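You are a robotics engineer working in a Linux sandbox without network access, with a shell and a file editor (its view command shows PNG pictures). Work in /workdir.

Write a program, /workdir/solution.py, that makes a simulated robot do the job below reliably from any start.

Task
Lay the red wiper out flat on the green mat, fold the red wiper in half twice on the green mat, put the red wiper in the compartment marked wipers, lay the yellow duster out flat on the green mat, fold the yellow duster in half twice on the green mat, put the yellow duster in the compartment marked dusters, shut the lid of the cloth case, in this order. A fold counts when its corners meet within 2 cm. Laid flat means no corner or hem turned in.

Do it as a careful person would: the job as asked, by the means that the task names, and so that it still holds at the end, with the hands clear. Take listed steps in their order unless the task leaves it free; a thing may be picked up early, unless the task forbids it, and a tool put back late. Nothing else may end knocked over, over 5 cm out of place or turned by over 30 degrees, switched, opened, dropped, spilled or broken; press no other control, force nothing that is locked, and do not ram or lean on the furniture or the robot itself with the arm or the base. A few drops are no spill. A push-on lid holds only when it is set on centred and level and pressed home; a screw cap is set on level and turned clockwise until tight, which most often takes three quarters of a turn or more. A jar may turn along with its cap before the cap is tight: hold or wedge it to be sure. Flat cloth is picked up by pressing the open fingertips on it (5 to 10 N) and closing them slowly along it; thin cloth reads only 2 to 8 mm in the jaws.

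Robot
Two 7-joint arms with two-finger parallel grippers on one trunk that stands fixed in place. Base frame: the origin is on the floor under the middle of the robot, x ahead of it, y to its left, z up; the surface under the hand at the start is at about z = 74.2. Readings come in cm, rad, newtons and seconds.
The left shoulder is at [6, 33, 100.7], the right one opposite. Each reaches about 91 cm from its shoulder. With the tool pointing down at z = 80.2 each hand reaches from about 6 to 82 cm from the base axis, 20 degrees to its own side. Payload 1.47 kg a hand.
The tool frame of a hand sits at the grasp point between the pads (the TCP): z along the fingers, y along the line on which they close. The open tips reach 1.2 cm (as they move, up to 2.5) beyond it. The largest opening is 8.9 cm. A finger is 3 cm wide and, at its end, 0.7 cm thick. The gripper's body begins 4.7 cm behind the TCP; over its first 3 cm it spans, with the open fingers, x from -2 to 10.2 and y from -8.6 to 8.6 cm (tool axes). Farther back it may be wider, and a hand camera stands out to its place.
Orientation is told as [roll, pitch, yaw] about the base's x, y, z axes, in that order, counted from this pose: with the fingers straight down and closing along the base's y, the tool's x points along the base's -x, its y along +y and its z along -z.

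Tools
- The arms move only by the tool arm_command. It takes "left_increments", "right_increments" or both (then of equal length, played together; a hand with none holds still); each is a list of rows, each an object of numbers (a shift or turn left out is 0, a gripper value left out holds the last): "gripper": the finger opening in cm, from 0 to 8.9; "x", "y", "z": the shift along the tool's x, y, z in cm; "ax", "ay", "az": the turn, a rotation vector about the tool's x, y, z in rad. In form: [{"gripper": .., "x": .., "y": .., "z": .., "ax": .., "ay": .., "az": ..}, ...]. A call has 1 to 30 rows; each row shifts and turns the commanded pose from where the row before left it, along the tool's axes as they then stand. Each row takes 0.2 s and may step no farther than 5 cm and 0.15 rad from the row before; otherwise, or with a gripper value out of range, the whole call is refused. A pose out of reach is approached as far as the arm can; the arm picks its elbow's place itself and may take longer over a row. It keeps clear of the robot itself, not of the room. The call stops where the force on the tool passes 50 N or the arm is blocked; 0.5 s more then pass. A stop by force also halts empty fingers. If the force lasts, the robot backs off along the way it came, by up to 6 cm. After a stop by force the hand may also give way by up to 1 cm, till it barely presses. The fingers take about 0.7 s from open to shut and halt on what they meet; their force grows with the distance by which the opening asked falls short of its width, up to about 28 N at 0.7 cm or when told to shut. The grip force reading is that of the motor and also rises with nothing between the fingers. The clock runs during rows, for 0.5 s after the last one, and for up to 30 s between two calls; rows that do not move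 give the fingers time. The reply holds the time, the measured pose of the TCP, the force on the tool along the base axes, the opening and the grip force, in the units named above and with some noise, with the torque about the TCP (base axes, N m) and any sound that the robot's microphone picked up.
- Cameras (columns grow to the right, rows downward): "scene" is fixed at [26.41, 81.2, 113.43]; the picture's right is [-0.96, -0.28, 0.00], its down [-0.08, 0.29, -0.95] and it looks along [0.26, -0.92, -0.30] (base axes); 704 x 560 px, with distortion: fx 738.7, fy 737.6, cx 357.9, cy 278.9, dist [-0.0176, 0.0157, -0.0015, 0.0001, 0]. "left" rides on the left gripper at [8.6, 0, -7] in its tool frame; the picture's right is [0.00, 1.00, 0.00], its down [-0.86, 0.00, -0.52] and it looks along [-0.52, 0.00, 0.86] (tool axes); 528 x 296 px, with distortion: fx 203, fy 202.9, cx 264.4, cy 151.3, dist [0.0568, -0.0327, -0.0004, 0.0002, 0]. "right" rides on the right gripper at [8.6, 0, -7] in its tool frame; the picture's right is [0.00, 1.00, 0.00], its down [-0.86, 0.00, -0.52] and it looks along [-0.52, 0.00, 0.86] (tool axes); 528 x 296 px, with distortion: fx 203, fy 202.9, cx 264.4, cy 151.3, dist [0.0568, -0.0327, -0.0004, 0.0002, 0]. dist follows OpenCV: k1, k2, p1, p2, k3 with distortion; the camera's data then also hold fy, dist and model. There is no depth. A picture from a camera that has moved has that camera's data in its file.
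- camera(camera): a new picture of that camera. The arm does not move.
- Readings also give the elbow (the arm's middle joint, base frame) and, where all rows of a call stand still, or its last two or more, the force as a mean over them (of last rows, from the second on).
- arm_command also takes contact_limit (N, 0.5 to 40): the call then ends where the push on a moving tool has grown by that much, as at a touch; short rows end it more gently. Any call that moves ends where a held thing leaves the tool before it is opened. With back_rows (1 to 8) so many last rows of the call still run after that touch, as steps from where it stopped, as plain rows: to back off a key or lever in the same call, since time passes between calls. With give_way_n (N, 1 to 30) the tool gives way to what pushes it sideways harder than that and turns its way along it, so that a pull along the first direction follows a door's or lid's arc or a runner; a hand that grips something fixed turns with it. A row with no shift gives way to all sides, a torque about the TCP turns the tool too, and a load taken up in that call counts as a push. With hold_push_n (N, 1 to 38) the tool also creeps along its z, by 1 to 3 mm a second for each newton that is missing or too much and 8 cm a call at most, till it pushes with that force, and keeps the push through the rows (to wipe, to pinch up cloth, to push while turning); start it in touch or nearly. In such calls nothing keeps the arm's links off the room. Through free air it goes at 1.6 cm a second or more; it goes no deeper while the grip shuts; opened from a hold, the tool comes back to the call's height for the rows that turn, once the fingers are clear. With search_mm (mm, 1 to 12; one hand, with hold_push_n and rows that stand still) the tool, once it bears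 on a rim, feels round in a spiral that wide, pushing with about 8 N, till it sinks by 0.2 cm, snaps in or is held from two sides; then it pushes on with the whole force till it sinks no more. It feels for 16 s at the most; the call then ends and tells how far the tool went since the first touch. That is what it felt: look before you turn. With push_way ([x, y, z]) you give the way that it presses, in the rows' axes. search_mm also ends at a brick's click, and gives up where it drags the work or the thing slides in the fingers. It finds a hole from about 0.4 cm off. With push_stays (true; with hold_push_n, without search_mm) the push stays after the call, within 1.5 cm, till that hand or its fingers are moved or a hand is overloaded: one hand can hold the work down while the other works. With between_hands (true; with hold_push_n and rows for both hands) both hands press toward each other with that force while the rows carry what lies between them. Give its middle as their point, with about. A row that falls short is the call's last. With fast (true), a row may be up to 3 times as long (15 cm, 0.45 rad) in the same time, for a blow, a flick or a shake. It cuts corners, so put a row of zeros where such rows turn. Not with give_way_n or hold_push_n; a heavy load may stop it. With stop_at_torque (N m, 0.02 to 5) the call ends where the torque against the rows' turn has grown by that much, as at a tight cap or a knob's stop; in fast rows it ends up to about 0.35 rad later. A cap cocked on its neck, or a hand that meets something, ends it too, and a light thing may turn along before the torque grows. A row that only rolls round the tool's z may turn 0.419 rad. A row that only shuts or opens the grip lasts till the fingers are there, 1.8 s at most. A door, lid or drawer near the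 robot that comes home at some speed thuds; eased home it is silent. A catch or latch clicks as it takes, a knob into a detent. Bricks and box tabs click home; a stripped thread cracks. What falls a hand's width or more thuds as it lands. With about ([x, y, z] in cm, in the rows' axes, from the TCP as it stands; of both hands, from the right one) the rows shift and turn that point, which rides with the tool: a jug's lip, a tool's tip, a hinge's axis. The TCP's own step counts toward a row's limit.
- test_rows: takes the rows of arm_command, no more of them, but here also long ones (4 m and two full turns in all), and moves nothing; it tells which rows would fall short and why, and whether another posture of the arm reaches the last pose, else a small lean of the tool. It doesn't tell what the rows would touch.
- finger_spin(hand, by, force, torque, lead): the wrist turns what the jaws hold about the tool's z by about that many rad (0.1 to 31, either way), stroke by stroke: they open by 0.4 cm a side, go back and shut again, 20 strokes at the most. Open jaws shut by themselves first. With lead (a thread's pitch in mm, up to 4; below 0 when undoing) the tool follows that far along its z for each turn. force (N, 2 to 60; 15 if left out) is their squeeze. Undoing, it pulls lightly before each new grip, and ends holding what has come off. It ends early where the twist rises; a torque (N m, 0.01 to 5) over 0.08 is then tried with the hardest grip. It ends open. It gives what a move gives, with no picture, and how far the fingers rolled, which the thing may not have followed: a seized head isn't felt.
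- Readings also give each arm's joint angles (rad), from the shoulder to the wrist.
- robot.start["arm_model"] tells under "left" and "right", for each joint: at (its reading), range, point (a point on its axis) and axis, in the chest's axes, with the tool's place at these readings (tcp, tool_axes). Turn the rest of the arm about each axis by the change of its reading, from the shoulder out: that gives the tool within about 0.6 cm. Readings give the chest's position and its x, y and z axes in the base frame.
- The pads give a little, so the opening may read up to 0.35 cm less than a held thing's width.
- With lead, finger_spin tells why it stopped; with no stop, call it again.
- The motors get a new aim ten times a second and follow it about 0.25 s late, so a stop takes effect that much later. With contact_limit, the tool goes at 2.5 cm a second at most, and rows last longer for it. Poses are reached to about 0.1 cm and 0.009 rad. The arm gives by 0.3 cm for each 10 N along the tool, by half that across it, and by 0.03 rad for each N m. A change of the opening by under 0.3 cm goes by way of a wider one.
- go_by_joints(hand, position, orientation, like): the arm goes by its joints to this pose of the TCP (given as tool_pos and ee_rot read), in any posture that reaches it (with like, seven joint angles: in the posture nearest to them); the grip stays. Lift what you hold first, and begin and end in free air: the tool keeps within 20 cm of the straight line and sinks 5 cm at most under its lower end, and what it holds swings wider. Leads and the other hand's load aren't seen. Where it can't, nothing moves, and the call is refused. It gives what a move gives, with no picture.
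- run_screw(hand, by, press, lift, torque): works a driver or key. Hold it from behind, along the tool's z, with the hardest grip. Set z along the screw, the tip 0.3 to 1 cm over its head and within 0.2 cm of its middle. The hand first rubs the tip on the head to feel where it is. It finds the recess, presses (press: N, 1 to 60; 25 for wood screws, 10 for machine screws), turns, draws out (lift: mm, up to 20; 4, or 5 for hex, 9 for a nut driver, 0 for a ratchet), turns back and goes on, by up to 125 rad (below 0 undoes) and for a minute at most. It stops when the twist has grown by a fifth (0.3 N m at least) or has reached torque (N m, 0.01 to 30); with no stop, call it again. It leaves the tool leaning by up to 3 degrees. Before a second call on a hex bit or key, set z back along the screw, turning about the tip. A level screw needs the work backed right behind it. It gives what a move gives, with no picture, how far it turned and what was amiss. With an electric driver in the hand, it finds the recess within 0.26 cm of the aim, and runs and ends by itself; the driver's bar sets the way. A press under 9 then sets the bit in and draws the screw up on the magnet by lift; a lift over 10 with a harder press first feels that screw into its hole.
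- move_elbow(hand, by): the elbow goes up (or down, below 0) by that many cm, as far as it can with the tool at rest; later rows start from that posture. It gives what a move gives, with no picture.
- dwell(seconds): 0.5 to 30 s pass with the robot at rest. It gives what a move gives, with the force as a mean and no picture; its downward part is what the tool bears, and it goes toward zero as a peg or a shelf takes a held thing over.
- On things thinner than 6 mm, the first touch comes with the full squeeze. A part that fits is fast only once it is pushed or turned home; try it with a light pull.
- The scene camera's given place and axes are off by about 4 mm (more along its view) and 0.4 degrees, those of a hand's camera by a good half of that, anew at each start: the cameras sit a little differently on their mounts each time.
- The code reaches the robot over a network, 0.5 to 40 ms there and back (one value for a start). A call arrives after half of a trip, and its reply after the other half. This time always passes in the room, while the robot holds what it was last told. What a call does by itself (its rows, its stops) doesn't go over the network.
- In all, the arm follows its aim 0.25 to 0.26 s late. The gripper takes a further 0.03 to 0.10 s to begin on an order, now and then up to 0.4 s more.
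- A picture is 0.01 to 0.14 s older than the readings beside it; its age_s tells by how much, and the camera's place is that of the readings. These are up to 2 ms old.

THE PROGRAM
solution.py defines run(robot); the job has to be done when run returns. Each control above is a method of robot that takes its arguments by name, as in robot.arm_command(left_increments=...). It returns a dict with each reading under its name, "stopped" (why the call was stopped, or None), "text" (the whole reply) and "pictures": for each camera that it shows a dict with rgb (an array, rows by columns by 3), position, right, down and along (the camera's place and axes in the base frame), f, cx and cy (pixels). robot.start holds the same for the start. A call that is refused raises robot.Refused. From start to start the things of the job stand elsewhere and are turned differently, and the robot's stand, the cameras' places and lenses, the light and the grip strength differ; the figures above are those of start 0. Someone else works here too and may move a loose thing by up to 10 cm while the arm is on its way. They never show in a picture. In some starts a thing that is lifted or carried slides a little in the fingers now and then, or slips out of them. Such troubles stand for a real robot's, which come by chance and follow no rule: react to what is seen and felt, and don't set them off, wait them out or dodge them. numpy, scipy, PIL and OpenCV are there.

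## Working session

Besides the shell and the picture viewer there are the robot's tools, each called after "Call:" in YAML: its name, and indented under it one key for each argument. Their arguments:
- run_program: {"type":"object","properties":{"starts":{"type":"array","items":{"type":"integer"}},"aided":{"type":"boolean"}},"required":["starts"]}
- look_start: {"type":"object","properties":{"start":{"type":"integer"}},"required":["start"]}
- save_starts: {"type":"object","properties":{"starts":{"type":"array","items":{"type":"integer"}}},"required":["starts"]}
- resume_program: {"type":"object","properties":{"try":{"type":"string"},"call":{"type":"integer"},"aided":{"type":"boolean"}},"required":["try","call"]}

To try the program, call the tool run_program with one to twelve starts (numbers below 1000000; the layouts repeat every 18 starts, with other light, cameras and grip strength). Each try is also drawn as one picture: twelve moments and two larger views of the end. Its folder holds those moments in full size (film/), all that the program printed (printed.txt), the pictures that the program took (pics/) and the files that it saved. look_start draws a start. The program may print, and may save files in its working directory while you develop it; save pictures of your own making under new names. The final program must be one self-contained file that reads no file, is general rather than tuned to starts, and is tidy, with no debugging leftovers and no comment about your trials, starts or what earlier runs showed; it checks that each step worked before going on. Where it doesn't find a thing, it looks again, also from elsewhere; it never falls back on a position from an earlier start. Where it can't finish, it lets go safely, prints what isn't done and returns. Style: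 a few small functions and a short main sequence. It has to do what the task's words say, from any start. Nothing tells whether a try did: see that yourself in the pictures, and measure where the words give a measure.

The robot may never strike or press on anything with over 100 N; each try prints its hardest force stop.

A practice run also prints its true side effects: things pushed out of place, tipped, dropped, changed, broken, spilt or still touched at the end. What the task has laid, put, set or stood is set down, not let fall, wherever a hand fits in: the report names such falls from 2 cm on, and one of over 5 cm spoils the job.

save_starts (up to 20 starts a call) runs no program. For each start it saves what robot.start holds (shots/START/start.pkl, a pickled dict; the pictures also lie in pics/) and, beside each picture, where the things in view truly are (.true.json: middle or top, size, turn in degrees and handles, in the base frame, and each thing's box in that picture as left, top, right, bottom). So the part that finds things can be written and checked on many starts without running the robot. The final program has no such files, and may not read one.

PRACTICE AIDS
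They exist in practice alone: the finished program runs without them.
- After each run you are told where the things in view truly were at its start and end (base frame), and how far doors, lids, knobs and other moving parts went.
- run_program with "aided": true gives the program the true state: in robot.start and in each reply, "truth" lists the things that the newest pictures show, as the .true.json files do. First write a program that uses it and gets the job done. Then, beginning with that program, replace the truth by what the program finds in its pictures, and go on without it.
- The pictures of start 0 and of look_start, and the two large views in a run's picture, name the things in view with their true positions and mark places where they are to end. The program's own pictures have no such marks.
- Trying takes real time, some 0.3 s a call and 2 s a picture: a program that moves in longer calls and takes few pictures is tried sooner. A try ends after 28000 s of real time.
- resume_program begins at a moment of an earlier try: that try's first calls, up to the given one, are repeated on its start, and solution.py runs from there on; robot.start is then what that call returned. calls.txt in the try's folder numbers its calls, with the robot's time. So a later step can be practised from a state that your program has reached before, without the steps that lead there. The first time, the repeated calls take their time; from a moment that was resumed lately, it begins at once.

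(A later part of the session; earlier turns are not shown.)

```bash
cd /workdir; cat src/a_core.py
```

```text
"""Lays out, folds and stows the red wiper and the yellow duster, and shuts the cloth case.

The case is parked beside the mat while a cloth is worked on, fetched for loading, and put back at the end.
Each fold is made by pinching the cloth's midline at both ends, letting the halves hang and laying them down.
Lengths are in cm, angles in rad, forces in N.
"""
import time
from collections import namedtuple
from contextlib import suppress
from itertools import product

import cv2
import numpy as np
from scipy.ndimage import gaussian_filter, gaussian_filter1d, minimum_filter1d
from scipy.optimize import least_squares, minimize
from scipy.spatial.distance import cdist
from scipy.spatial.transform import Rotation

HANDS = ("left", "right")
SHOULDER = {"left": np.array([6.0, 33.0, 100.7]), "right": np.array([6.0, -33.0, 100.7])}
REST = {"left": np.array([48.0, 50.0]), "right": np.array([48.0, -52.0])}
LEAST_TURN = {"left": -0.2, "right": 0.3}   # where each wrist's full circle begins, from the arm's own direction
TOOL_DOWN = np.diag([-1.0, 1.0, -1.0])
TABLE = 74.2          # height of the work surface
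TIP = 2.5             # the shut fingertips reach this far beyond the TCP
LOW = TABLE + 14      # TCP height that clears cloth
CLEAR = TABLE + 34    # TCP height that clears the open lid
CELL = 0.2            # size of a cell of the table maps
ORIGIN = np.array([10.0, -95.0])
MAP_SHAPE = (500, 880)
LOOKOUTS = np.array([[64.0, -5], [64, -35], [55, 30], [45, -55], [40, -10], [50, 55]])

Corner = namedtuple("Corner", "point inward angle")
Grasp = namedtuple("Grasp", "pose side")   # side: the sign of the tool's y toward the finger that moves, 0 for both


class Trouble(Exception):
    """A step has failed and can be tried again."""


# ---------------------------------------------------------------- geometry

def unit(v):
    return np.asarray(v, float) / max(np.linalg.norm(v), 1e-9)


def cross(a, b):
    return a[..., 0] * b[..., 1] - a[..., 1] * b[..., 0]


def way(angle):
    return np.array([np.cos(angle), np.sin(angle)])


def leftward(v):
    return np.array([-v[1], v[0]])


def bearing(v):
    return float(np.arctan2(v[1], v[0]))


def wrapped(angle):
    return (angle + np.pi) % (2 * np.pi) - np.pi


def level(points, z):
    """Points of the table's plan, put at a height."""
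    return np.concatenate([points, np.full((*points.shape[:-1], 1), z)], -1)


def pose(xy, z, heading, lean=(0.0, 0.0)):
    """A hand's pose: the TCP, the way its camera faces, and the way (and angle) its fingers lean."""
    return np.array([xy[0], xy[1], z, heading, lean[0], lean[1]], float)


def shifted(p, xy=(0.0, 0.0), z=0.0):
    return p + pose(xy, z, 0)


def axes(p):
    return (Rotation.from_rotvec([p[5], -p[4], 0]) * Rotation.from_euler("z", p[3])).as_matrix() @ TOOL_DOWN


def pose_of(place, frame, rough_heading):
    """The pose with these tool axes, its heading counted so that it lies near a rough one."""
    lean = unit(frame[:2, 2]) * np.arccos(np.clip(-frame[2, 2], -1, 1))
    upright = Rotation.from_rotvec([-lean[1], lean[0], 0]).as_matrix() @ frame
    return pose(place, place[2], rough_heading + wrapped(bearing(-upright[:2, 0]) - rough_heading), lean)


def tips(opening):
    """How far the fingertips reach beyond the TCP."""
    return 5.5 * np.cos(np.arcsin(opening / 11 - 0.149)) - 3.0


def outward(hand, xy):
    return unit(np.asarray(xy)[:2] - SHOULDER[hand][:2])


def twist(hand, p):
    """How far the wrist is turned from the middle of its range."""
    return p[3] - bearing(outward(hand, p)) - LEAST_TURN[hand] - np.pi


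def aim(hand, xy, z, heading, lean=(0.0, 0.0)):
    """A pose with its heading counted so that it lies within the wrist's range."""
    p = pose(xy, z, heading, lean)
    p[3] += wrapped(twist(hand, p)) - twist(hand, p)
    return p


def stretch(hand, p):
    """Distance from the shoulder to the wrist; the arm spans 64.8 cm."""
    along, to_shoulder = axes(p)[:, 2], SHOULDER[hand] - p[:3]
    wrist = p[:3] - 24.7 * along + 7.6 * unit(to_shoulder - along * (to_shoulder @ along))
    return np.linalg.norm(wrist - SHOULDER[hand])


def within_reach(hand, p):
    """The pose, turned no farther than the wrist allows and leaning as little as the arm's length demands."""
    p = p.copy()
    p[3] += np.clip(twist(hand, p), -3.0, 3.0) - twist(hand, p)
    for _ in range(40):
        if stretch(hand, p) > (63.6 if p[2] < LOW else 62.5):
            p[4:] += 0.025 * outward(hand, p)
    return p


def farthest(y, span):
    """The greatest x at which the hands can work upright on the table, a span apart on both sides of a y."""
    return SHOULDER["left"][0] + np.sqrt(70.8 ** 2 - (SHOULDER["left"][1] + abs(y) - span / 2) ** 2)


def cheapest(options):
    """The (cost, choice) with the least cost."""
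    return min(options, key=lambda option: option[0], default=(np.inf, None))


# ---------------------------------------------------------------- seeing

def to_cells(xy):
    return (np.asarray(xy) - ORIGIN) / CELL


def from_cells(cells):
    return np.asarray(cells) * CELL + ORIGIN


def opened(mask, size):
    return cv2.morphologyEx(mask.astype(np.uint8), cv2.MORPH_OPEN, np.ones((size, size)))


def grown(mask, size):
    return cv2.dilate(mask.astype(np.uint8), np.ones((size, size))) > 0


def remounted(camera, error):
    """A camera's data after a small turn about its own axes and a shift along them."""
    names = ("right", "down", "along")
    frame = np.array([camera[name] for name in names])
    turned = Rotation.from_rotvec(error[:3]).as_matrix().T @ frame
    return {**camera, **dict(zip(names, turned)), "position": camera["position"] + error[3:] @ frame}


def on_plane(camera, pixels, z):
    """The points of the level plane at height z that show at these pixels."""
    lens = np.array([[camera["f"], 0, camera["cx"]], [0, camera["fy"], camera["cy"]], [0, 0, 1]])
    rays = cv2.undistortPoints(np.float64(pixels)[:, None], lens, np.float64(camera["dist"]))[:, 0]
    rays = rays @ [camera["right"], camera["down"]] + camera["along"]
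    return camera["position"][:2] + rays[:, :2] * (z - camera["position"][2]) / np.minimum(rays[:, 2:], -0.05)


class View:
    """One picture of a hand's camera, sorted into colours, with the camera's geometry."""

    def __init__(self, picture):
        self.camera = dict(picture)
        self.rgb = rgb = cv2.GaussianBlur(np.asarray(picture["rgb"], np.float32), (3, 3), 0.6) + 4
        warm, cool = np.log(rgb[..., 0] / rgb[..., 1]), np.log(rgb[..., 2] / rgb[..., 1])
        pale = (np.hypot(warm, cool) < 0.22) & (rgb.min(-1) > 110)
        if pale.sum() > 2000:
            warm, cool = warm - np.median(warm[pale]), cool - np.median(cool[pale])
        self.colour = {"red": (warm > 0.27) & (cool > -0.45) & (warm > -1.2 * cool),
                       "yellow": (cool < -0.6) & (warm > -0.25) & (warm < 0.5),
                       "green": (warm < -0.25) & (cool > -0.5) & (cool < -0.03),
                       "blue": (cool - warm > 0.18) & (cool > 0) & (warm < 0) & (rgb[..., 0] < 105),
                       "pale": (np.hypot(warm, cool) < 0.15) & (rgb.min(-1) > 80)}
        _, parts = cv2.connectedComponents(opened((rgb.max(-1) < 95) & (np.hypot(warm, cool) < 0.17), 5))
        self.clear = ~grown(np.isin(parts, parts[-3][parts[-3] > 0]), 9)   # not hidden by the fingers

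    def pixels(self, points):
        """Where points show in the picture, and whether the lens takes them in at all."""
        c = self.camera
        d = np.asarray(points, np.float32) - np.float32(c["position"])
        depth = np.maximum(d @ np.float32(c["along"]), 0.01)
        x, y = d @ np.float32(c["right"]) / depth, d @ np.float32(c["down"]) / depth
        k1, k2, p1, p2, k3 = map(float, c["dist"])
        r2 = np.minimum(x * x + y * y, 2.4)
        bend = 1 + r2 * (k1 + r2 * (k2 + r2 * k3))
        u = c["f"] * (x * bend + 2 * p1 * x * y + p2 * (r2 + 2 * x * x)) + c["cx"]
        v = c["fy"] * (y * bend + p1 * (r2 + 2 * y * y) + 2 * p2 * x * y) + c["cy"]
        return np.stack([u, v], -1).astype(np.float32), r2 < 2.4

    def sample(self, image, points):
        """An image of this camera, read off at a grid of points in the room."""
        uv, seen = self.pixels(points)
        uv[~seen] = -9
        return cv2.remap(np.float32(image), uv, None, cv2.INTER_LINEAR)

    def from_above(self, image, z=TABLE):
        """An image of this camera, laid on the level plane at height z as a table map."""
        return self.sample(image, level(from_cells(np.moveaxis(np.indices(MAP_SHAPE), 0, -1)), z))


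# ---------------------------------------------------------------- moving

def row_between(a, b, grip=None):
    frame = axes(a)
    step = [*(frame.T @ (b[:3] - a[:3])), *Rotation.from_matrix(frame.T @ axes(b)).as_rotvec()]
    row = dict(zip(("x", "y", "z", "ax", "ay", "az"), map(float, step)))
    return row if grip is None else {**row, "gripper": float(grip)}


def resting(hand):
    return aim(hand, REST[hand], CLEAR + 2, np.pi)


def route(here, goal, height):
    """The poses by which a hand gets to a goal, keeping above a height on its way across."""
    floor = max(height, goal[2]) if np.linalg.norm(goal[:2] - here[:2]) > 3 else goal[2]
    return [shifted(here, z=max(floor - here[2], 0)), shifted(goal, z=floor - goal[2]), goal]


class Rig:
    """The two arms, moved through poses given in the base frame."""

    def __init__(self, robot):
        self.robot = robot
        self.state = robot.start
        self.mounts = {h: np.zeros(6) for h in HANDS}   # how each camera sits, against its given place

    def where(self, hand):
        place = np.array(self.state[hand + "_tool_pos"], float)
        frame = Rotation.from_euler("xyz", self.state[hand + "_ee_rot"]).as_matrix() @ TOOL_DOWN
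        roll = self.state[hand + "_joint angles"][6] * (1 if hand == "left" else -1)
        return pose_of(place, frame, bearing(outward(hand, place)) + np.pi + roll)

    def opening(self, hand):
        return self.state[hand + "_gripper_width"]

    def holds(self, hand):
        return 0.1 < self.opening(hand) < 1.6

    def command(self, rows, **options):
        """Runs rows; tells whether they ran to their end, which only an expected touch may prevent."""
        self.state = self.robot.arm_command(**{h + "_increments": r for h, r in rows.items()}, **options)
        if self.state["stopped"] and "contact_limit" not in options:
            raise Trouble(f"a move was stopped ({self.state['stopped']})")
        return not self.state["stopped"]

    def move(self, paths, speed=23.0, grip=None, **options):
        """Moves the hands together through their lists of poses; tells whether they got to the end."""
        knots = {h: np.vstack([self.where(h)] + [within_reach(h, p) for p in path]) for h, path in paths.items()}
        legs = np.abs(np.diff(np.stack(list(knots.values())), axis=1))
        beats = np.maximum(np.linalg.norm(legs[..., :3], axis=-1) / (0.2 * speed),
                           (legs[..., 3] + np.linalg.norm(legs[..., 4:], axis=-1)) / 0.145).max(0)
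        clock = np.concatenate([[0], np.cumsum(np.maximum(np.ceil(beats - 0.01), 1))])
        for first in range(0, int(clock[-1]), 30):
            ticks = np.arange(first, min(first + 30, clock[-1]) + 1)
            tracks = {h: np.stack([np.interp(ticks, clock, k) for k in knot.T], 1) for h, knot in knots.items()}
            if not self.command({h: [row_between(a, b, grip) for a, b in zip(t, t[1:])] for h, t in tracks.items()}, **options):
                return False
            for hand, track in tracks.items():
                miss = self.where(hand) - track[-1]
                if np.linalg.norm(miss[:3]) > 1.5 or abs(miss[3]) > 0.3:
                    raise Trouble(f"the {hand} arm fell short")
        return True

    def rise(self, hands, by, speed=23.0, **options):
        return self.move({h: [shifted(self.where(h), z=by)] for h in hands}, speed, **options)

    def grip(self, hands, opening):
        self.command({h: [{"gripper": opening}] for h in hands})

    def travel(self, goals, height=LOW, grip=None):
        """Moves hands to their goals, keeping above a height. A hand that has no goal and holds nothing goes to rest."""
        idle = {h: resting(h) for h in HANDS if not self.holds(h)}
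        self.move({h: route(self.where(h), goal, height) for h, goal in {**idle, **goals}.items()}, grip=grip)

    def look(self, hand):
        time.sleep(0.3)
        return View(remounted(self.robot.camera(camera=hand)["pictures"][hand], self.mounts[hand]))

    def look_down(self, xy, distance, height=LOW, heading=np.pi):
        """Brings a hand's camera over a spot of the table and takes a picture."""
        eye = "left" if xy[1] > 16 else "right"
        for hand in HANDS:
            if abs(self.state[hand + "_joint angles"][0]) > 1.1 and not self.holds(hand):
                self.travel({})
                self.straighten(hand)
        self.travel({eye: aim(eye, xy + 5.7 * way(heading), TABLE + distance - 9.5, heading, -0.35 * way(heading))}, height)
        if self.opening(eye) < 8:
            self.grip([eye], 8.9)
        return self.look(eye)

    def straighten(self, hand):
        """Brings an arm to rest in the plain elbow-up posture, if its shoulder is wound up or its elbow overstretched."""
        joints = self.state[hand + "_joint angles"]
        if abs(joints[0]) > 0.8 or joints[3] < 0.6:
            with suppress(self.robot.Refused):
                self.state = self.robot.go_by_joints(hand=hand, position=resting(hand)[:3].tolist(), orientation=[0, 0, np.pi],
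                                                     like=[0, 0.3, 0, 1.5, 0, 1.3, -0.4])

    def retreat(self):
        """Sets down whatever the hands hold, lets go, parts the hands and takes them to rest."""
        holders = [h for h in HANDS if self.holds(h)]
        with suppress(Trouble):
            if holders:
                self.rise(holders, min(0, TABLE + 4.2 - min(self.where(h)[2] for h in holders)), contact_limit=14)
        with suppress(Trouble):
            self.command({h: [{"gripper": float(np.clip(self.opening(h), 2.5, 8.9))}] for h in HANDS})
        with suppress(Trouble):
            raised = {h: shifted(self.where(h), z=max(CLEAR - self.where(h)[2], 0)) for h in HANDS}
            gap = (raised["left"] - raised["right"])[:2]
            apart = unit(gap) * max(34 - np.linalg.norm(gap), 0) / 2
            self.move({h: [raised[h], shifted(raised[h], side * apart)] for h, side in zip(HANDS, (1, -1))})
        for sidestep, hand in product((0, 8), HANDS):
            with suppress(Trouble):
                here = self.where(hand)
                if np.linalg.norm(here - resting(hand)) > 2:
                    self.move({hand: route(shifted(here, sidestep * unit([55, 0] - here[:2])), resting(hand), CLEAR)})
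            self.straighten(hand)


def persist(rig, step, *arguments, tries=4):
    """Does a step, and begins it again when it fails."""
    for left in reversed(range(tries)):
        try:
            return step(rig, *arguments)
        except Trouble as trouble:
            if not left:
                raise
            print(f"{step.__name__}: {trouble}; trying again")
            rig.retreat()
```

```bash
cd /workdir; cat src/b_case.py; sed -n 1,230p src/c_cloth.py
```

```text
# ---------------------------------------------------------------- the mat and the case

MAT_HALF = 21.2
CASE_HALF = np.array([9.7, 19.2])   # half its depth (front to hinge) and half its length
CASE_HEIGHT = 4.5
HINGE = np.array([9.9, 4.7])        # from the middle of the foot: backward, up
LID = 20.9
LID_OPEN = np.radians(110)
FORK = 5.8                          # the opening with which the fingers straddle the lid


def find_mat(views):
    """The middle of the green mat, or None unless the pictures show all of its sides."""
    points = from_cells(np.argwhere(opened(sum(v.from_above(v.colour["green"]) for v in views) > 0.6, 7)))
    if len(points) * CELL ** 2 > 300:
        low, high = np.percentile(points, 0.1, axis=0), np.percentile(points, 99.9, axis=0)
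        if np.abs((high - low) / 2 - MAT_HALF).max() < 1.5:
            return (low + high) / 2


def mat_border(view, mat):
    """The picture's points where the mat meets the bare table."""
    green, near_table = opened(view.colour["green"], 3), grown(view.colour["pale"], 7) & view.clear
    steps = [np.argwhere((np.diff(green, axis=a) != 0) & np.delete(near_table, 0, a)) + 0.5 * np.eye(2)[a] for a in (0, 1)]
    pixels = np.vstack(steps)[:, ::-1]
    pixels = pixels[np.abs(pixels[:, 0] - view.camera["cx"]) < 0.9 * view.camera["f"]]
    return pixels[np.abs(np.abs(on_plane(view.camera, pixels, TABLE) - mat).max(1) - MAT_HALF) < 1.5]


def calibrate(rig, mat):
    """Finds how the right camera really sits, and the mat's exact place, from pictures taken with the hand turned three ways."""
    rig.mounts["right"] = np.zeros(6)
    views = [rig.look_down(mat + [0, side], 44, CLEAR, turn) for side, turn in
             ((min(-10, -16 - mat[1]), 1.9), (-2, np.pi), (min(8, 5 - mat[1]), 4.7))]
    borders = [(v.camera, mat_border(v, mat)) for v in views]
    if min(len(pixels) for _, pixels in borders) < 150:
        raise Trouble("too little of the mat is to be seen")

    def misfit(x):
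        points = np.vstack([on_plane(remounted(camera, x[:6]), pixels, TABLE) for camera, pixels in borders]) - x[6:8]
        off = np.abs(points @ np.column_stack([way(x[10]), leftward(way(x[10]))])) - x[8:10]
        return np.r_[off.max(1), 20 * x[:3], 0.3 * x[3:6]]

    fit = least_squares(misfit, np.r_[np.zeros(6), mat, MAT_HALF, MAT_HALF, 0], loss="soft_l1", f_scale=0.15).x
    rig.mounts["right"], mat[:] = fit[:6], fit[6:8]


def on_case(case, points):
    """Points (toward the hinge, along it, up) of a case (x, y, turn, angle of the lid), in the base frame."""
    points, back = np.asarray(points, float), way(case[2])
    return np.concatenate([case[:2] + points[..., :1] * back + points[..., 1:2] * leftward(back),
                           TABLE - 0.1 + points[..., 2:]], -1)


def in_case(case, points):
    """Points of the table's plan, as distances toward the case's hinge and along it."""
    return (points - case[:2]) @ np.column_stack([way(case[2]), leftward(way(case[2]))])


def on_lid(angle, out, side):
    return np.array([HINGE[0] - out * np.cos(angle), side, HINGE[1] + out * np.sin(angle)])


def case_faces(angle):
    """The outlines of the case's foot, walls and lid, in its own frame."""
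    ring = np.array([[-1, -1], [-1, 1], [1, 1], [1, -1]]) * CASE_HALF
    faces = [[[*p, 0] for p in ring]]
    faces += [[[*a, 0], [*b, 0], [*b, CASE_HEIGHT], [*a, CASE_HEIGHT]] for a, b in zip(ring, np.roll(ring, 1, 0))]
    faces += [[on_lid(angle, out, side * CASE_HALF[1]) for out, side in ((0, -1), (0, 1), (LID, 1), (LID, -1))]]
    faces = np.array(faces, float)
    share = np.linspace(0, 1, 6, endpoint=False)[:, None]
    return (faces[:, :, None] * (1 - share) + np.roll(faces, -1, 1)[:, :, None] * share).reshape(len(faces), -1, 3)


def case_evidence(view):
    """+1 where the picture shows the case or what lies in it, -1 where it shows something else."""
    blue = opened(view.colour["blue"], 3)
    outlines, _ = cv2.findContours(blue, cv2.RETR_EXTERNAL, cv2.CHAIN_APPROX_SIMPLE)
    solid = cv2.drawContours(np.zeros_like(blue), outlines, -1, 1, -1) > 0
    other = view.colour["pale"] | view.colour["green"]
    return (np.where(solid, 1, np.where(other, -1, 0)) * view.clear).astype(np.float32)


def case_shadow(view, case):
    """The share of each pixel that a case would cover."""
    drawn = np.zeros(view.clear.shape, np.uint8)
    for outline in view.pixels(on_case(case, case_faces(case[3])))[0]:
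        cv2.fillPoly(drawn, [np.int32(np.clip(outline, -2000, 2000) * 16)], 255, cv2.LINE_AA, 4)
    return drawn / np.float32(255)


def case_overlap(views, case):
    """The overlap, from 0 to 1, of a case standing there with the patch that the pictures show in its place."""
    both = either = 0
    for view in views:
        signs, drawn = case_evidence(view), case_shadow(view, case) > 0.5
        parts = cv2.connectedComponents(np.uint8(signs > 0))[1]
        patch = np.isin(parts, parts[drawn & (signs > 0)])
        both, either = both + (patch & drawn).sum(), either + (patch | drawn & (signs < 0)).sum()
    return both / max(either, 3000)


def rough_cases(views, evidence, angle):
    """For every way that the case may be turned, its best place in a coarse search of the whole table."""
    body = [[a, b, 2.0] for a in (-8, 0, 8) for b in (-17, -8, 0, 8, 17)]
    spots = np.array(body + [on_lid(angle, out, b) for out in (9, 18) for b in (-17, -8, 0, 8, 17)])
    maps = {z: sum(v.from_above(e, TABLE + z) for v, e in zip(views, evidence)) for z in set(spots[:, 2])}
    places = np.stack(np.meshgrid(np.arange(34, 86, 1.5), np.arange(-70, 30, 1.5)), -1)
    for turn in np.radians(np.arange(0, 360, 10)):
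        offsets = on_case(np.array([0, 0, turn]), spots)[:, :2]
        score = sum(maps[z][tuple(np.int32(to_cells(places + d)).transpose(2, 0, 1))] for d, z in zip(offsets, spots[:, 2]))
        yield np.array([*places.reshape(-1, 2)[gaussian_filter(score, 1.5).argmax()], turn, angle])


def fit_case(views, angle=LID_OPEN, overlap=0.93):
    """The case (x, y, turn, angle of the lid) with its lid near an angle, or None unless the pictures bear it out."""
    evidence = [case_evidence(v) for v in views]

    def misfit(case):
        return -sum(cv2.sumElems(case_shadow(view, case) * signs)[0] for view, signs in zip(views, evidence))

    def refined(case, size, lid=0.0):
        simplex = case + np.vstack([np.zeros(4), np.diag([size, size, size / 20, -lid])])
        return minimize(misfit, case, method="Nelder-Mead", options={"initial_simplex": simplex, "xatol": size / 25, "fatol": 5}).x

    case = refined(min((refined(c, 3.0) for c in sorted(rough_cases(views, evidence, angle), key=misfit)[:4]), key=misfit), 0.8)
    swung = refined(refined(case, 2.0, angle / 8), 0.8, angle / 30)
    case = swung if swung[3] < angle - 0.06 else case
    seen = np.any([v.sample(v.clear, on_case(case, case_faces(angle)[:1])) > 0.5 for v in views], 0).mean()
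    return case if case_overlap(views, case) > overlap and seen > 0.7 else None


def survey(rig):
    """Finds the mat and the case."""
    views = [View(rig.robot.start["pictures"][h]) for h in HANDS] + [rig.look_down(LOOKOUTS[0], 54, CLEAR)]
    for spot in LOOKOUTS[1:]:
        views.append(rig.look_down(spot, 54, CLEAR))
        mat, case = find_mat(views), fit_case(views)
        if mat is not None and case is not None:
            return mat, case
    raise Trouble("the mat or the case is not to be seen")


def find_case(rig, guess):
    """Looks for the open case where it is thought to be, then all over the table."""
    views = []
    for spot in [guess[:2] + [4, 0], *LOOKOUTS]:
        views.append(rig.look_down(spot, 50, CLEAR))
        case = fit_case(views)
        if case is not None and np.linalg.norm(case[:2] - spot) > 12:
            case = fit_case([rig.look_down(case[:2] + [4, 0], 50, CLEAR)])
        if case is not None:
            return case
    raise Trouble("the open case is not to be seen")


def carry_case(rig, case, goal, turning_spot):
    """Lifts the case a little by its divider, turns it over a free spot and sets it down at the goal."""
    first, last = (aim("right", c[:2] + 2.0 * way(c[2]), TABLE + 4.4, c[2]) for c in (case, goal))
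    rig.travel({"right": shifted(first, z=6)}, CLEAR, grip=2.8)
    if case_overlap([rig.look("right")], case) < 0.9 or not rig.move({"right": [first]}, contact_limit=8):
        raise Trouble("the case is no longer where it was seen")
    rig.grip(["right"], 0)
    rig.rise(["right"], 2.0, 5)
    if not rig.holds("right") or rig.state["right_ft_force"][2] > -4:
        raise Trouble("the case has not come up with the hand")
    stops = [pose(turning_spot, first[2], p[3]) for p in (first, last) if abs(last[3] - first[3]) > 0.4] + [last]
    rig.move({"right": [shifted(p, z=2.0) for p in stops]}, 12)
    rig.move({"right": [shifted(last, z=-0.6)]}, contact_limit=14)
    rig.grip(["right"], 2.0)
    rig.rise(["right"], 7)


def move_case(rig, mat, case, goal):
    """Carries the case till it is seen to stand wide open at the goal. The array `case` follows its place."""
    for _ in range(6):
        case[:] = find_case(rig, case)
        if case[3] < LID_OPEN - 0.17:
            swing_lid(rig, mat, case, LID_OPEN + 0.11)
        elif np.linalg.norm(case[:2] - goal[:2]) < 2 and abs(wrapped(case[2] - goal[2])) < 0.2:
            return
        else:
            carry_case(rig, case, goal, np.array([max(mat[0], 50), mat[1] - 35]))
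            case[:3] = goal
    raise Trouble("the case does not get to its place")


def lid_path(hand, case, last, side, slant, flip):
    """The poses by which the open fingers straddle the lid's front edge (side 0) or a side edge, and lead it to a last angle."""
    path = []
    for angle in np.linspace(case[3], last, 22):
        out, under = np.array([-np.cos(angle), 0, np.sin(angle)]), np.array([-np.sin(angle), 0, -np.cos(angle)])
        spot = on_lid(angle, LID - 3 * abs(side), side * CASE_HALF[1])
        finger = unit([0.7 * slant - 0.3, -side, -1] if side else [np.interp(angle, [0.3, 1.57], [0.9, 0]), slant, -1])
        jaw = flip * unit(np.cross(out if side else [0, 1, 0], finger))
        spot -= np.interp(angle, [1.1, 1.57], [FORK / 2, 0]) * jaw * np.sign(jaw @ under)
        spot += (np.interp(angle, [0, 1.2], [1.4, 2.5]) - tips(FORK)) * finger
        place, frame = on_case(case, spot), Rotation.from_euler("z", case[2]).apply([np.cross(jaw, finger), jaw, finger]).T
        path.append(pose_of(place, frame, bearing(outward(hand, place)) + LEAST_TURN[hand] + np.pi))
    back, away = -6 * axes(path[0])[:, 2], 3.0 * (side * leftward(way(case[2])) if side else -way(case[2]))
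    leaving = [shifted(path[-1], away, -1.5), shifted(path[-1], 1.3 * away, 4)] if last < 1 else []
    return [shifted(path[0], back[:2], back[2]), *path, *leaving]


def awkwardness(hand, mat, path):
    """How near a path takes the arm to its limits and to the other arm, and the hand to the table or the wall behind it."""
    hull = np.array([p[:3] + np.array([[11, 0, -7], [0, 7.5, -6], [0, -7.5, -6], [0, 0, -30]]) @ axes(p).T for p in path])
    spans, turn = [stretch(hand, p) for p in path], max(abs(twist(hand, p)) for p in path)
    crowding = 36 - np.linalg.norm(hull - SHOULDER[hand] * [1, -1, 1], axis=-1).min()
    excess = [max(spans) - 61, 30 - min(spans), 10 * (turn - 2.4), crowding, TABLE + 2.5 - hull[..., 2].min(), hull[..., 0].max() - mat[0] - 31]
    return np.maximum(excess, 0).sum() + 0.3 * turn


def swing_lid(rig, mat, case, last):
    """Leads the lid to an angle between the open fingers."""
    plans = [(hand, lid_path(hand, case, last, side, slant, flip), 0.5 * abs(side) + abs(slant))
             for hand, side, slant, flip in product(HANDS, (0, 1, -1), (0, 0.5, -0.5, 1, -1), (1, -1))]
    hand, path = cheapest([(cost + awkwardness(hand, mat, path), (hand, path)) for hand, path, cost in plans])[1]
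    rig.travel({hand: path[0]}, CLEAR, grip=FORK)
    if not (rig.move({hand: path[1:2]}, contact_limit=8) and rig.move({hand: path[2:]}, contact_limit=14)) or last > 1:
        back = -6 * axes(rig.where(hand))[:, 2]
        rig.move({hand: [shifted(rig.where(hand), back[:2], back[2])]}, 8)


def shut_lid(rig, mat, case):
    swing_lid(rig, mat, case, 0.1)
    if not is_shut(rig, case):
        case[:] = find_case(rig, case)
        raise Trouble("the lid is not shut")


def is_shut(rig, case):
    """Whether the case is seen with its lid down and no cloth showing."""
    view = rig.look_down(case[:2] + [4, 0], 50, CLEAR)
    found = fit_case([view], angle=0.0, overlap=0.78)
    return found is not None and max(view.sample(view.colour[c], on_case(found, case_faces(0.0))).mean() for c in ("red", "yellow")) < 0.05
# ---------------------------------------------------------------- cloth: seeing

SIDE = 29.5   # a cloth's side
FLAT = 1.0    # the greatest flaw of a cloth that counts as flat
X, Y = np.eye(2)


def silhouette(view, colour):
    """The pixels of the largest patch of a colour, and its border to a fraction of a pixel."""
    _, parts, stats, _ = cv2.connectedComponentsWithStats(opened(view.colour[colour], 3))
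    patch = parts == 1 + np.argmax(np.r_[stats[1:, cv2.CC_STAT_AREA], 0])
    if patch.sum() < 300:
        return patch, np.zeros((1, 2))
    tint = view.rgb[..., 0] - view.rgb[..., 1 if colour == "red" else 2]
    tint = np.where(grown(~patch, 3), tint / max(np.median(tint[patch]), 1) * grown(patch, 5), 1)
    fine = np.uint8(cv2.resize(np.float32(tint), None, fx=4, fy=4) > 0.3)
    return patch, (max(cv2.findContours(fine, cv2.RETR_EXTERNAL, cv2.CHAIN_APPROX_NONE)[0], key=len)[:, 0] - 1.5) / 4


class Outline:
    """The outline of a cloth, seen from above."""

    STEP = 0.25

    def __init__(self, view, colour, z):
        patch, border = silhouette(view, colour)
        edge = gaussian_filter1d(on_plane(view.camera, border, z), 2.0, axis=0, mode="wrap")
        moments = cv2.moments(np.float32(edge))
        self.area = moments["m00"]
        self.middle = np.array([moments["m10"], moments["m01"]]) / max(self.area, 1)
        self.found = 100 < self.area < 1400 and np.abs(self.middle - [55, 0]).max() < 80
        self.whole = not (grown(patch, 5) & ~np.pad(view.clear[1:-1, 1:-1], 1)).any()
        if self.found:
            run = np.concatenate([[0], np.cumsum(np.linalg.norm(np.diff(edge, axis=0), axis=1))])
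            self.edge = np.stack([np.interp(np.arange(0, run[-1], self.STEP), run, e) for e in edge.T], 1)
            self.cover = cv2.fillPoly(np.zeros(MAP_SHAPE, np.uint8), [np.int32(to_cells(self.edge)[:, ::-1] + 0.5)], 1) > 0

    def bends(self, arm):
        """For each point of the outline, the inner angle between the points an arm's length away, and the way that halves it."""
        before, after = (np.roll(self.edge, sign * int(arm / self.STEP), 0) - self.edge for sign in (1, -1))
        sense = np.sign(cross(self.edge, np.roll(self.edge, -1, 0)).sum())
        angle = np.arctan2(sense * cross(after, before), (after * before).sum(1)) % (2 * np.pi)
        return angle, way(np.arctan2(after[:, 1], after[:, 0]) + sense * angle / 2).T

    def corners(self, widest=2.65):
        """The places where the outline juts out."""
        angle, inward = self.bends(4.0)
        sharpest = (angle == minimum_filter1d(angle, 17, mode="wrap")) & (angle < widest)
        return [Corner(self.edge[i], inward[i], angle[i]) for i in np.flatnonzero(sharpest)]

    def inward(self, a, b):
        """The direction into the cloth, square to the line from a to b."""
        return leftward(unit(b - a)) * np.sign(cross(b - a, self.middle - a))

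    def straying(self, a, b):
        """How far the cloth stands out beyond the line from a to b, plus how far its edge falls short of it."""
        out = (a - self.edge) @ self.inward(a, b)
        slot = np.int32(((self.edge - a) @ unit(b - a)) // 2)
        short = [-out[slot == s].max() for s in range(int(np.linalg.norm(b - a) // 2)) if (slot == s).any()]
        return out.max() + np.maximum(short, 0).sum() / max(len(short), 1)

    def frame(self):
        """Where the corners would be if the middle parts of the four sides ran on straight."""
        box, lines = np.array(cv2.boxPoints(cv2.minAreaRect(np.float32(self.edge))), float), []
        for a, b in zip(box, np.roll(box, -1, 0)):
            share, off = (self.edge - a) @ (b - a) / ((b - a) @ (b - a)), np.abs(cross(unit(b - a), self.edge - a))
            near = self.edge[(abs(share - 0.5) < 0.3) & (off < 4)]
            fit = cv2.fitLine(np.float32(near if len(near) > 5 else [a, b]), cv2.DIST_HUBER, 0, 0.01, 0.01).ravel()
            lines.append((fit[2:], fit[:2]))
        return np.array([p + u * cross(q - p, v) / cross(u, v) for (p, u), (q, v) in zip(lines, np.roll(lines, 1, 0))], float)

    def ends(self, direction):
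        """The frame's corners: the two that lie toward a direction, then the other two; the left one first."""
        frame = self.frame()
        frame = frame[np.argsort(-frame @ direction)]
        return np.array([pair[np.argsort(-cross(direction, pair))] for pair in (frame[:2], frame[2:])])

    def threads(self, direction, inset=2.0):
        """The lines over the cloth that run a little inside its left and its right side, each from its front end to its rear."""
        lines = []
        for (front, rear), side in zip(self.ends(direction).swapaxes(0, 1), (1, -1)):
            along = unit(front - rear)
            start = rear - side * inset * leftward(along)
            reach = ((self.edge - start) @ along)[np.abs(cross(along, self.edge - start)) < 0.25]
            lines.append(start + np.outer([reach.max(), reach.min()] if len(reach) else [0, 0], along))
        return np.array(lines)

    def lengths(self, direction, inset=2.0):
        return np.linalg.norm(np.diff(self.threads(direction, inset), axis=1)[:, 0], axis=1)

    def shortages(self, direction):
        """By how much the cloth is too short along a direction, on ten threads from its left side to its right."""
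        lengths = np.array([self.lengths(direction, inset) for inset in np.linspace(2.2, 13.3, 5)])
        return SIDE - np.r_[lengths[:, 0], lengths[::-1, 1]]

    def flaw(self):
        """By how much the cloth is too short in the worst place, or a hem is turned in."""
        frame = self.frame()
        hems = frame + np.linspace(0.1, 0.9, 15)[:, None, None] * (np.roll(frame, -1, 0) - frame)
        dent = np.linalg.norm(hems[..., None, :] - self.edge, axis=-1).min(-1).max()
        return max(dent - 0.6, self.shortages(X).max(), self.shortages(Y).max())

    def blunt_corners(self):
        """Those of the frame's corners at which the cloth has no sharp tip."""
        angle = self.bends(1.75)[0]
        return [p for p in self.frame() if angle[np.linalg.norm(self.edge - p, axis=1) < 3].min(initial=np.pi) > 2.13]

    def overhang(self, mat):
        return np.abs(self.edge - mat).max() - MAT_HALF

    def lies_flat(self, mat):
        return self.area > 0.92 * SIDE ** 2 and self.flaw() < FLAT and not self.blunt_corners() and self.overhang(mat) < 1

    def covers(self, points):
        return self.cover[tuple(np.moveaxis(np.int32(np.clip(to_cells(points) + 0.5, 0, np.array(MAP_SHAPE) - 1)), -1, 0))]

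    def seat(self, tip, inward, opening):
        """The spot nearest to a tip where both open fingertips, closing inward, stand on the cloth."""
        turn = np.array([inward, leftward(inward)])
        spots = tip + np.stack(np.meshgrid(np.arange(0, 8, 0.2), np.arange(-5, 5, 0.2)), -1).reshape(-1, 2) @ turn
        sole = np.array([[opening / 2 + out, side] for out in (0.3, 0.9) for side in np.linspace(-1.5, 1.5, 7)])
        shares = [self.covers(spots[:, None] + sign * sole @ turn).mean(1) for sign in (1, -1)]
        return spots[np.argmin(np.linalg.norm(spots - tip, axis=1) + 50 * np.maximum(0.8 - np.minimum(*shares), 0))]


def find_cloth(rig, colour, spot, distance, height=LOW, z=TABLE + 0.3):
    """A cloth's whole outline; it is sought at a spot first, then all over the table."""
    for place, away in [(spot, distance)] + [(p, 54) for p in LOOKOUTS]:
        cloth = Outline(rig.look_down(place, away, height), colour, z)
        if cloth.found and not cloth.whole:
            cloth = Outline(rig.look_down(cloth.middle + [3, 0], min(away + 12, 56), CLEAR), colour, z)
        if cloth.found:
            return cloth
        height = CLEAR
    raise Trouble(f"the {colour} cloth is not to be seen")


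def find_hems(view, colour, spot, inward):
    """How far inward of a spot a strip's edge lies, and how much of its lower layer shows: the upper hem draws a dark line on it."""
    depth, t = np.arange(-3, 7, 0.05), np.arange(-2, 2, 0.1)
    points = level(spot + depth[:, None, None] * inward + t[:, None] * leftward(inward), TABLE + 0.3)
    edge = np.median(depth[(view.sample(view.colour[colour], points) > 0.5).argmax(0)])
    if abs(edge) > 2.5:
        raise Trouble("the strip's edge is not where it was seen")
    dip = gaussian_filter(np.log(view.sample(view.rgb[..., 0], points) + 1), (3, 3), order=(2, 0)) * 9
    dip[(depth < edge + 0.7) | (depth > edge + 3.6)] = 0
    lined = dip.max(0) > 0.02
    return edge, np.percentile(depth[dip.argmax(0)][lined], 35) + 0.15 - edge if lined.mean() > 0.5 else 0.0


# ---------------------------------------------------------------- cloth: handling

PINCH_Z = TABLE + TIP + 0.3
PINCH = 4.4   # the opening from which cloth is pinched
PRESS = 8.5   # the force with which the fingertips take hold of flat cloth


def clearance(left, right):
    """The gap between the two arms, or between the two hands with their cameras, seen from above."""
    arms = [np.linspace(SHOULDER[hand][:2], p[:2], 25) for hand, p in zip(HANDS, (left, right))]
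    hands = [p[:2] + np.array([[-9, 0], [-5, 0], [2.5, 0], [0, 5], [0, -5]]) @ [way(p[3]), leftward(way(p[3]))] for p in (left, right)]
    return min(cdist(*arms).min() - 12, cdist(*hands).min() - 7)


def grasps_at(hand, xy, inward):
    """The grasps in which a hand can pinch at a spot with its jaws along a direction, the easier one first."""
    grasps = [Grasp(aim(hand, xy, PINCH_Z, bearing(inward) + side * np.pi / 2), side) for side in (1, -1)]
    return sorted((g for g in grasps if abs(twist(hand, g.pose)) < 2.7 and 20.5 < stretch(hand, g.pose) < 65.5),
                  key=lambda g: abs(twist(hand, g.pose)))


def best_pair(lefts, rights):
    """The cost of the most comfortable pair of grasps for the two hands, and that pair."""
    pairs = [(max(0, 6 - gap) ** 2 / 8 + 0.15 * (abs(twist("left", a.pose)) + abs(twist("right", b.pose))), {"left": a, "right": b})
             for a in lefts for b in rights for gap in [clearance(a.pose, b.pose)] if gap > 1.5 and a.pose[1] > b.pose[1] - 12]
    return cheapest(pairs)


def hover(rig, poses, opening, above=3.5, height=LOW):
    rig.travel({h: shifted(p, z=above) for h, p in poses.items()}, height, grip=opening)


def descend(rig, poses):
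    """Brings hovering hands straight over their poses, then down to them or till they touch."""
    rig.move({h: [shifted(p, z=min(1.5, rig.where(h)[2] - p[2]))] for h, p in poses.items()}, 10)
    rig.move({h: [p] for h, p in poses.items()}, contact_limit=8)


def stroke(rig, grasps, first, last, force, tilt=0.0):
    """Opens or shuts the fingers slowly while they press on the cloth; the lower finger of a tilted hand keeps its height."""
    widths = np.linspace(first, last, int(abs(last - first) / 0.4) + 1)
    rig.command({h: [{}] * 4 + [{"gripper": float(b), "y": float(g.side * (b - a) / 2), "z": float(tips(a) - tips(b) + tilt * (a - b))}
                                for a, b in zip(widths, widths[1:])] for h, g in grasps.items()}, hold_push_n=force)


def slide(rig, poses, shift, force, seed=0):
    """Presses the fingertips on the cloth and draws its top layer along."""
    descend(rig, poses)
    steps = int(np.linalg.norm(shift) / 0.5) + 1
    rig.command({h: [{}] * 4 + [row_between(p, shifted(p, shift / steps), PINCH - seed * (k + 1) / steps if seed else None) for k in range(steps)] + [{}] for h, p in poses.items()}, hold_push_n=force)


def check_hold(rig, hands):
    if not all(map(rig.holds, hands)):
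        raise Trouble("a hand has no cloth")


def pinch(rig, grasps, opening=PINCH):
    """Pinches up the cloth under hovering hands."""
    descend(rig, {h: g.pose for h, g in grasps.items()})
    stroke(rig, grasps, opening, 0, PRESS)
    rig.grip(grasps, 0)
    rig.rise(grasps, 2.5, 5)
    check_hold(rig, grasps)


def pick(rig, grasps, opening=PINCH):
    hover(rig, {h: g.pose for h, g in grasps.items()}, opening, 6)
    pinch(rig, grasps, opening)


class Pair:
    """Both hands, moved as one with the cloth between them. Its angle is square to the line through the hands."""

    def __init__(self, rig):
        self.rig = rig
        self.poses = {h: rig.where(h) for h in HANDS}
        gap = (self.poses["left"] - self.poses["right"])[:2]
        self.centre, self.span = self.poses["right"][:2] + gap / 2, np.linalg.norm(gap)
        self.angle = wrapped(bearing(gap) - np.pi / 2)
```

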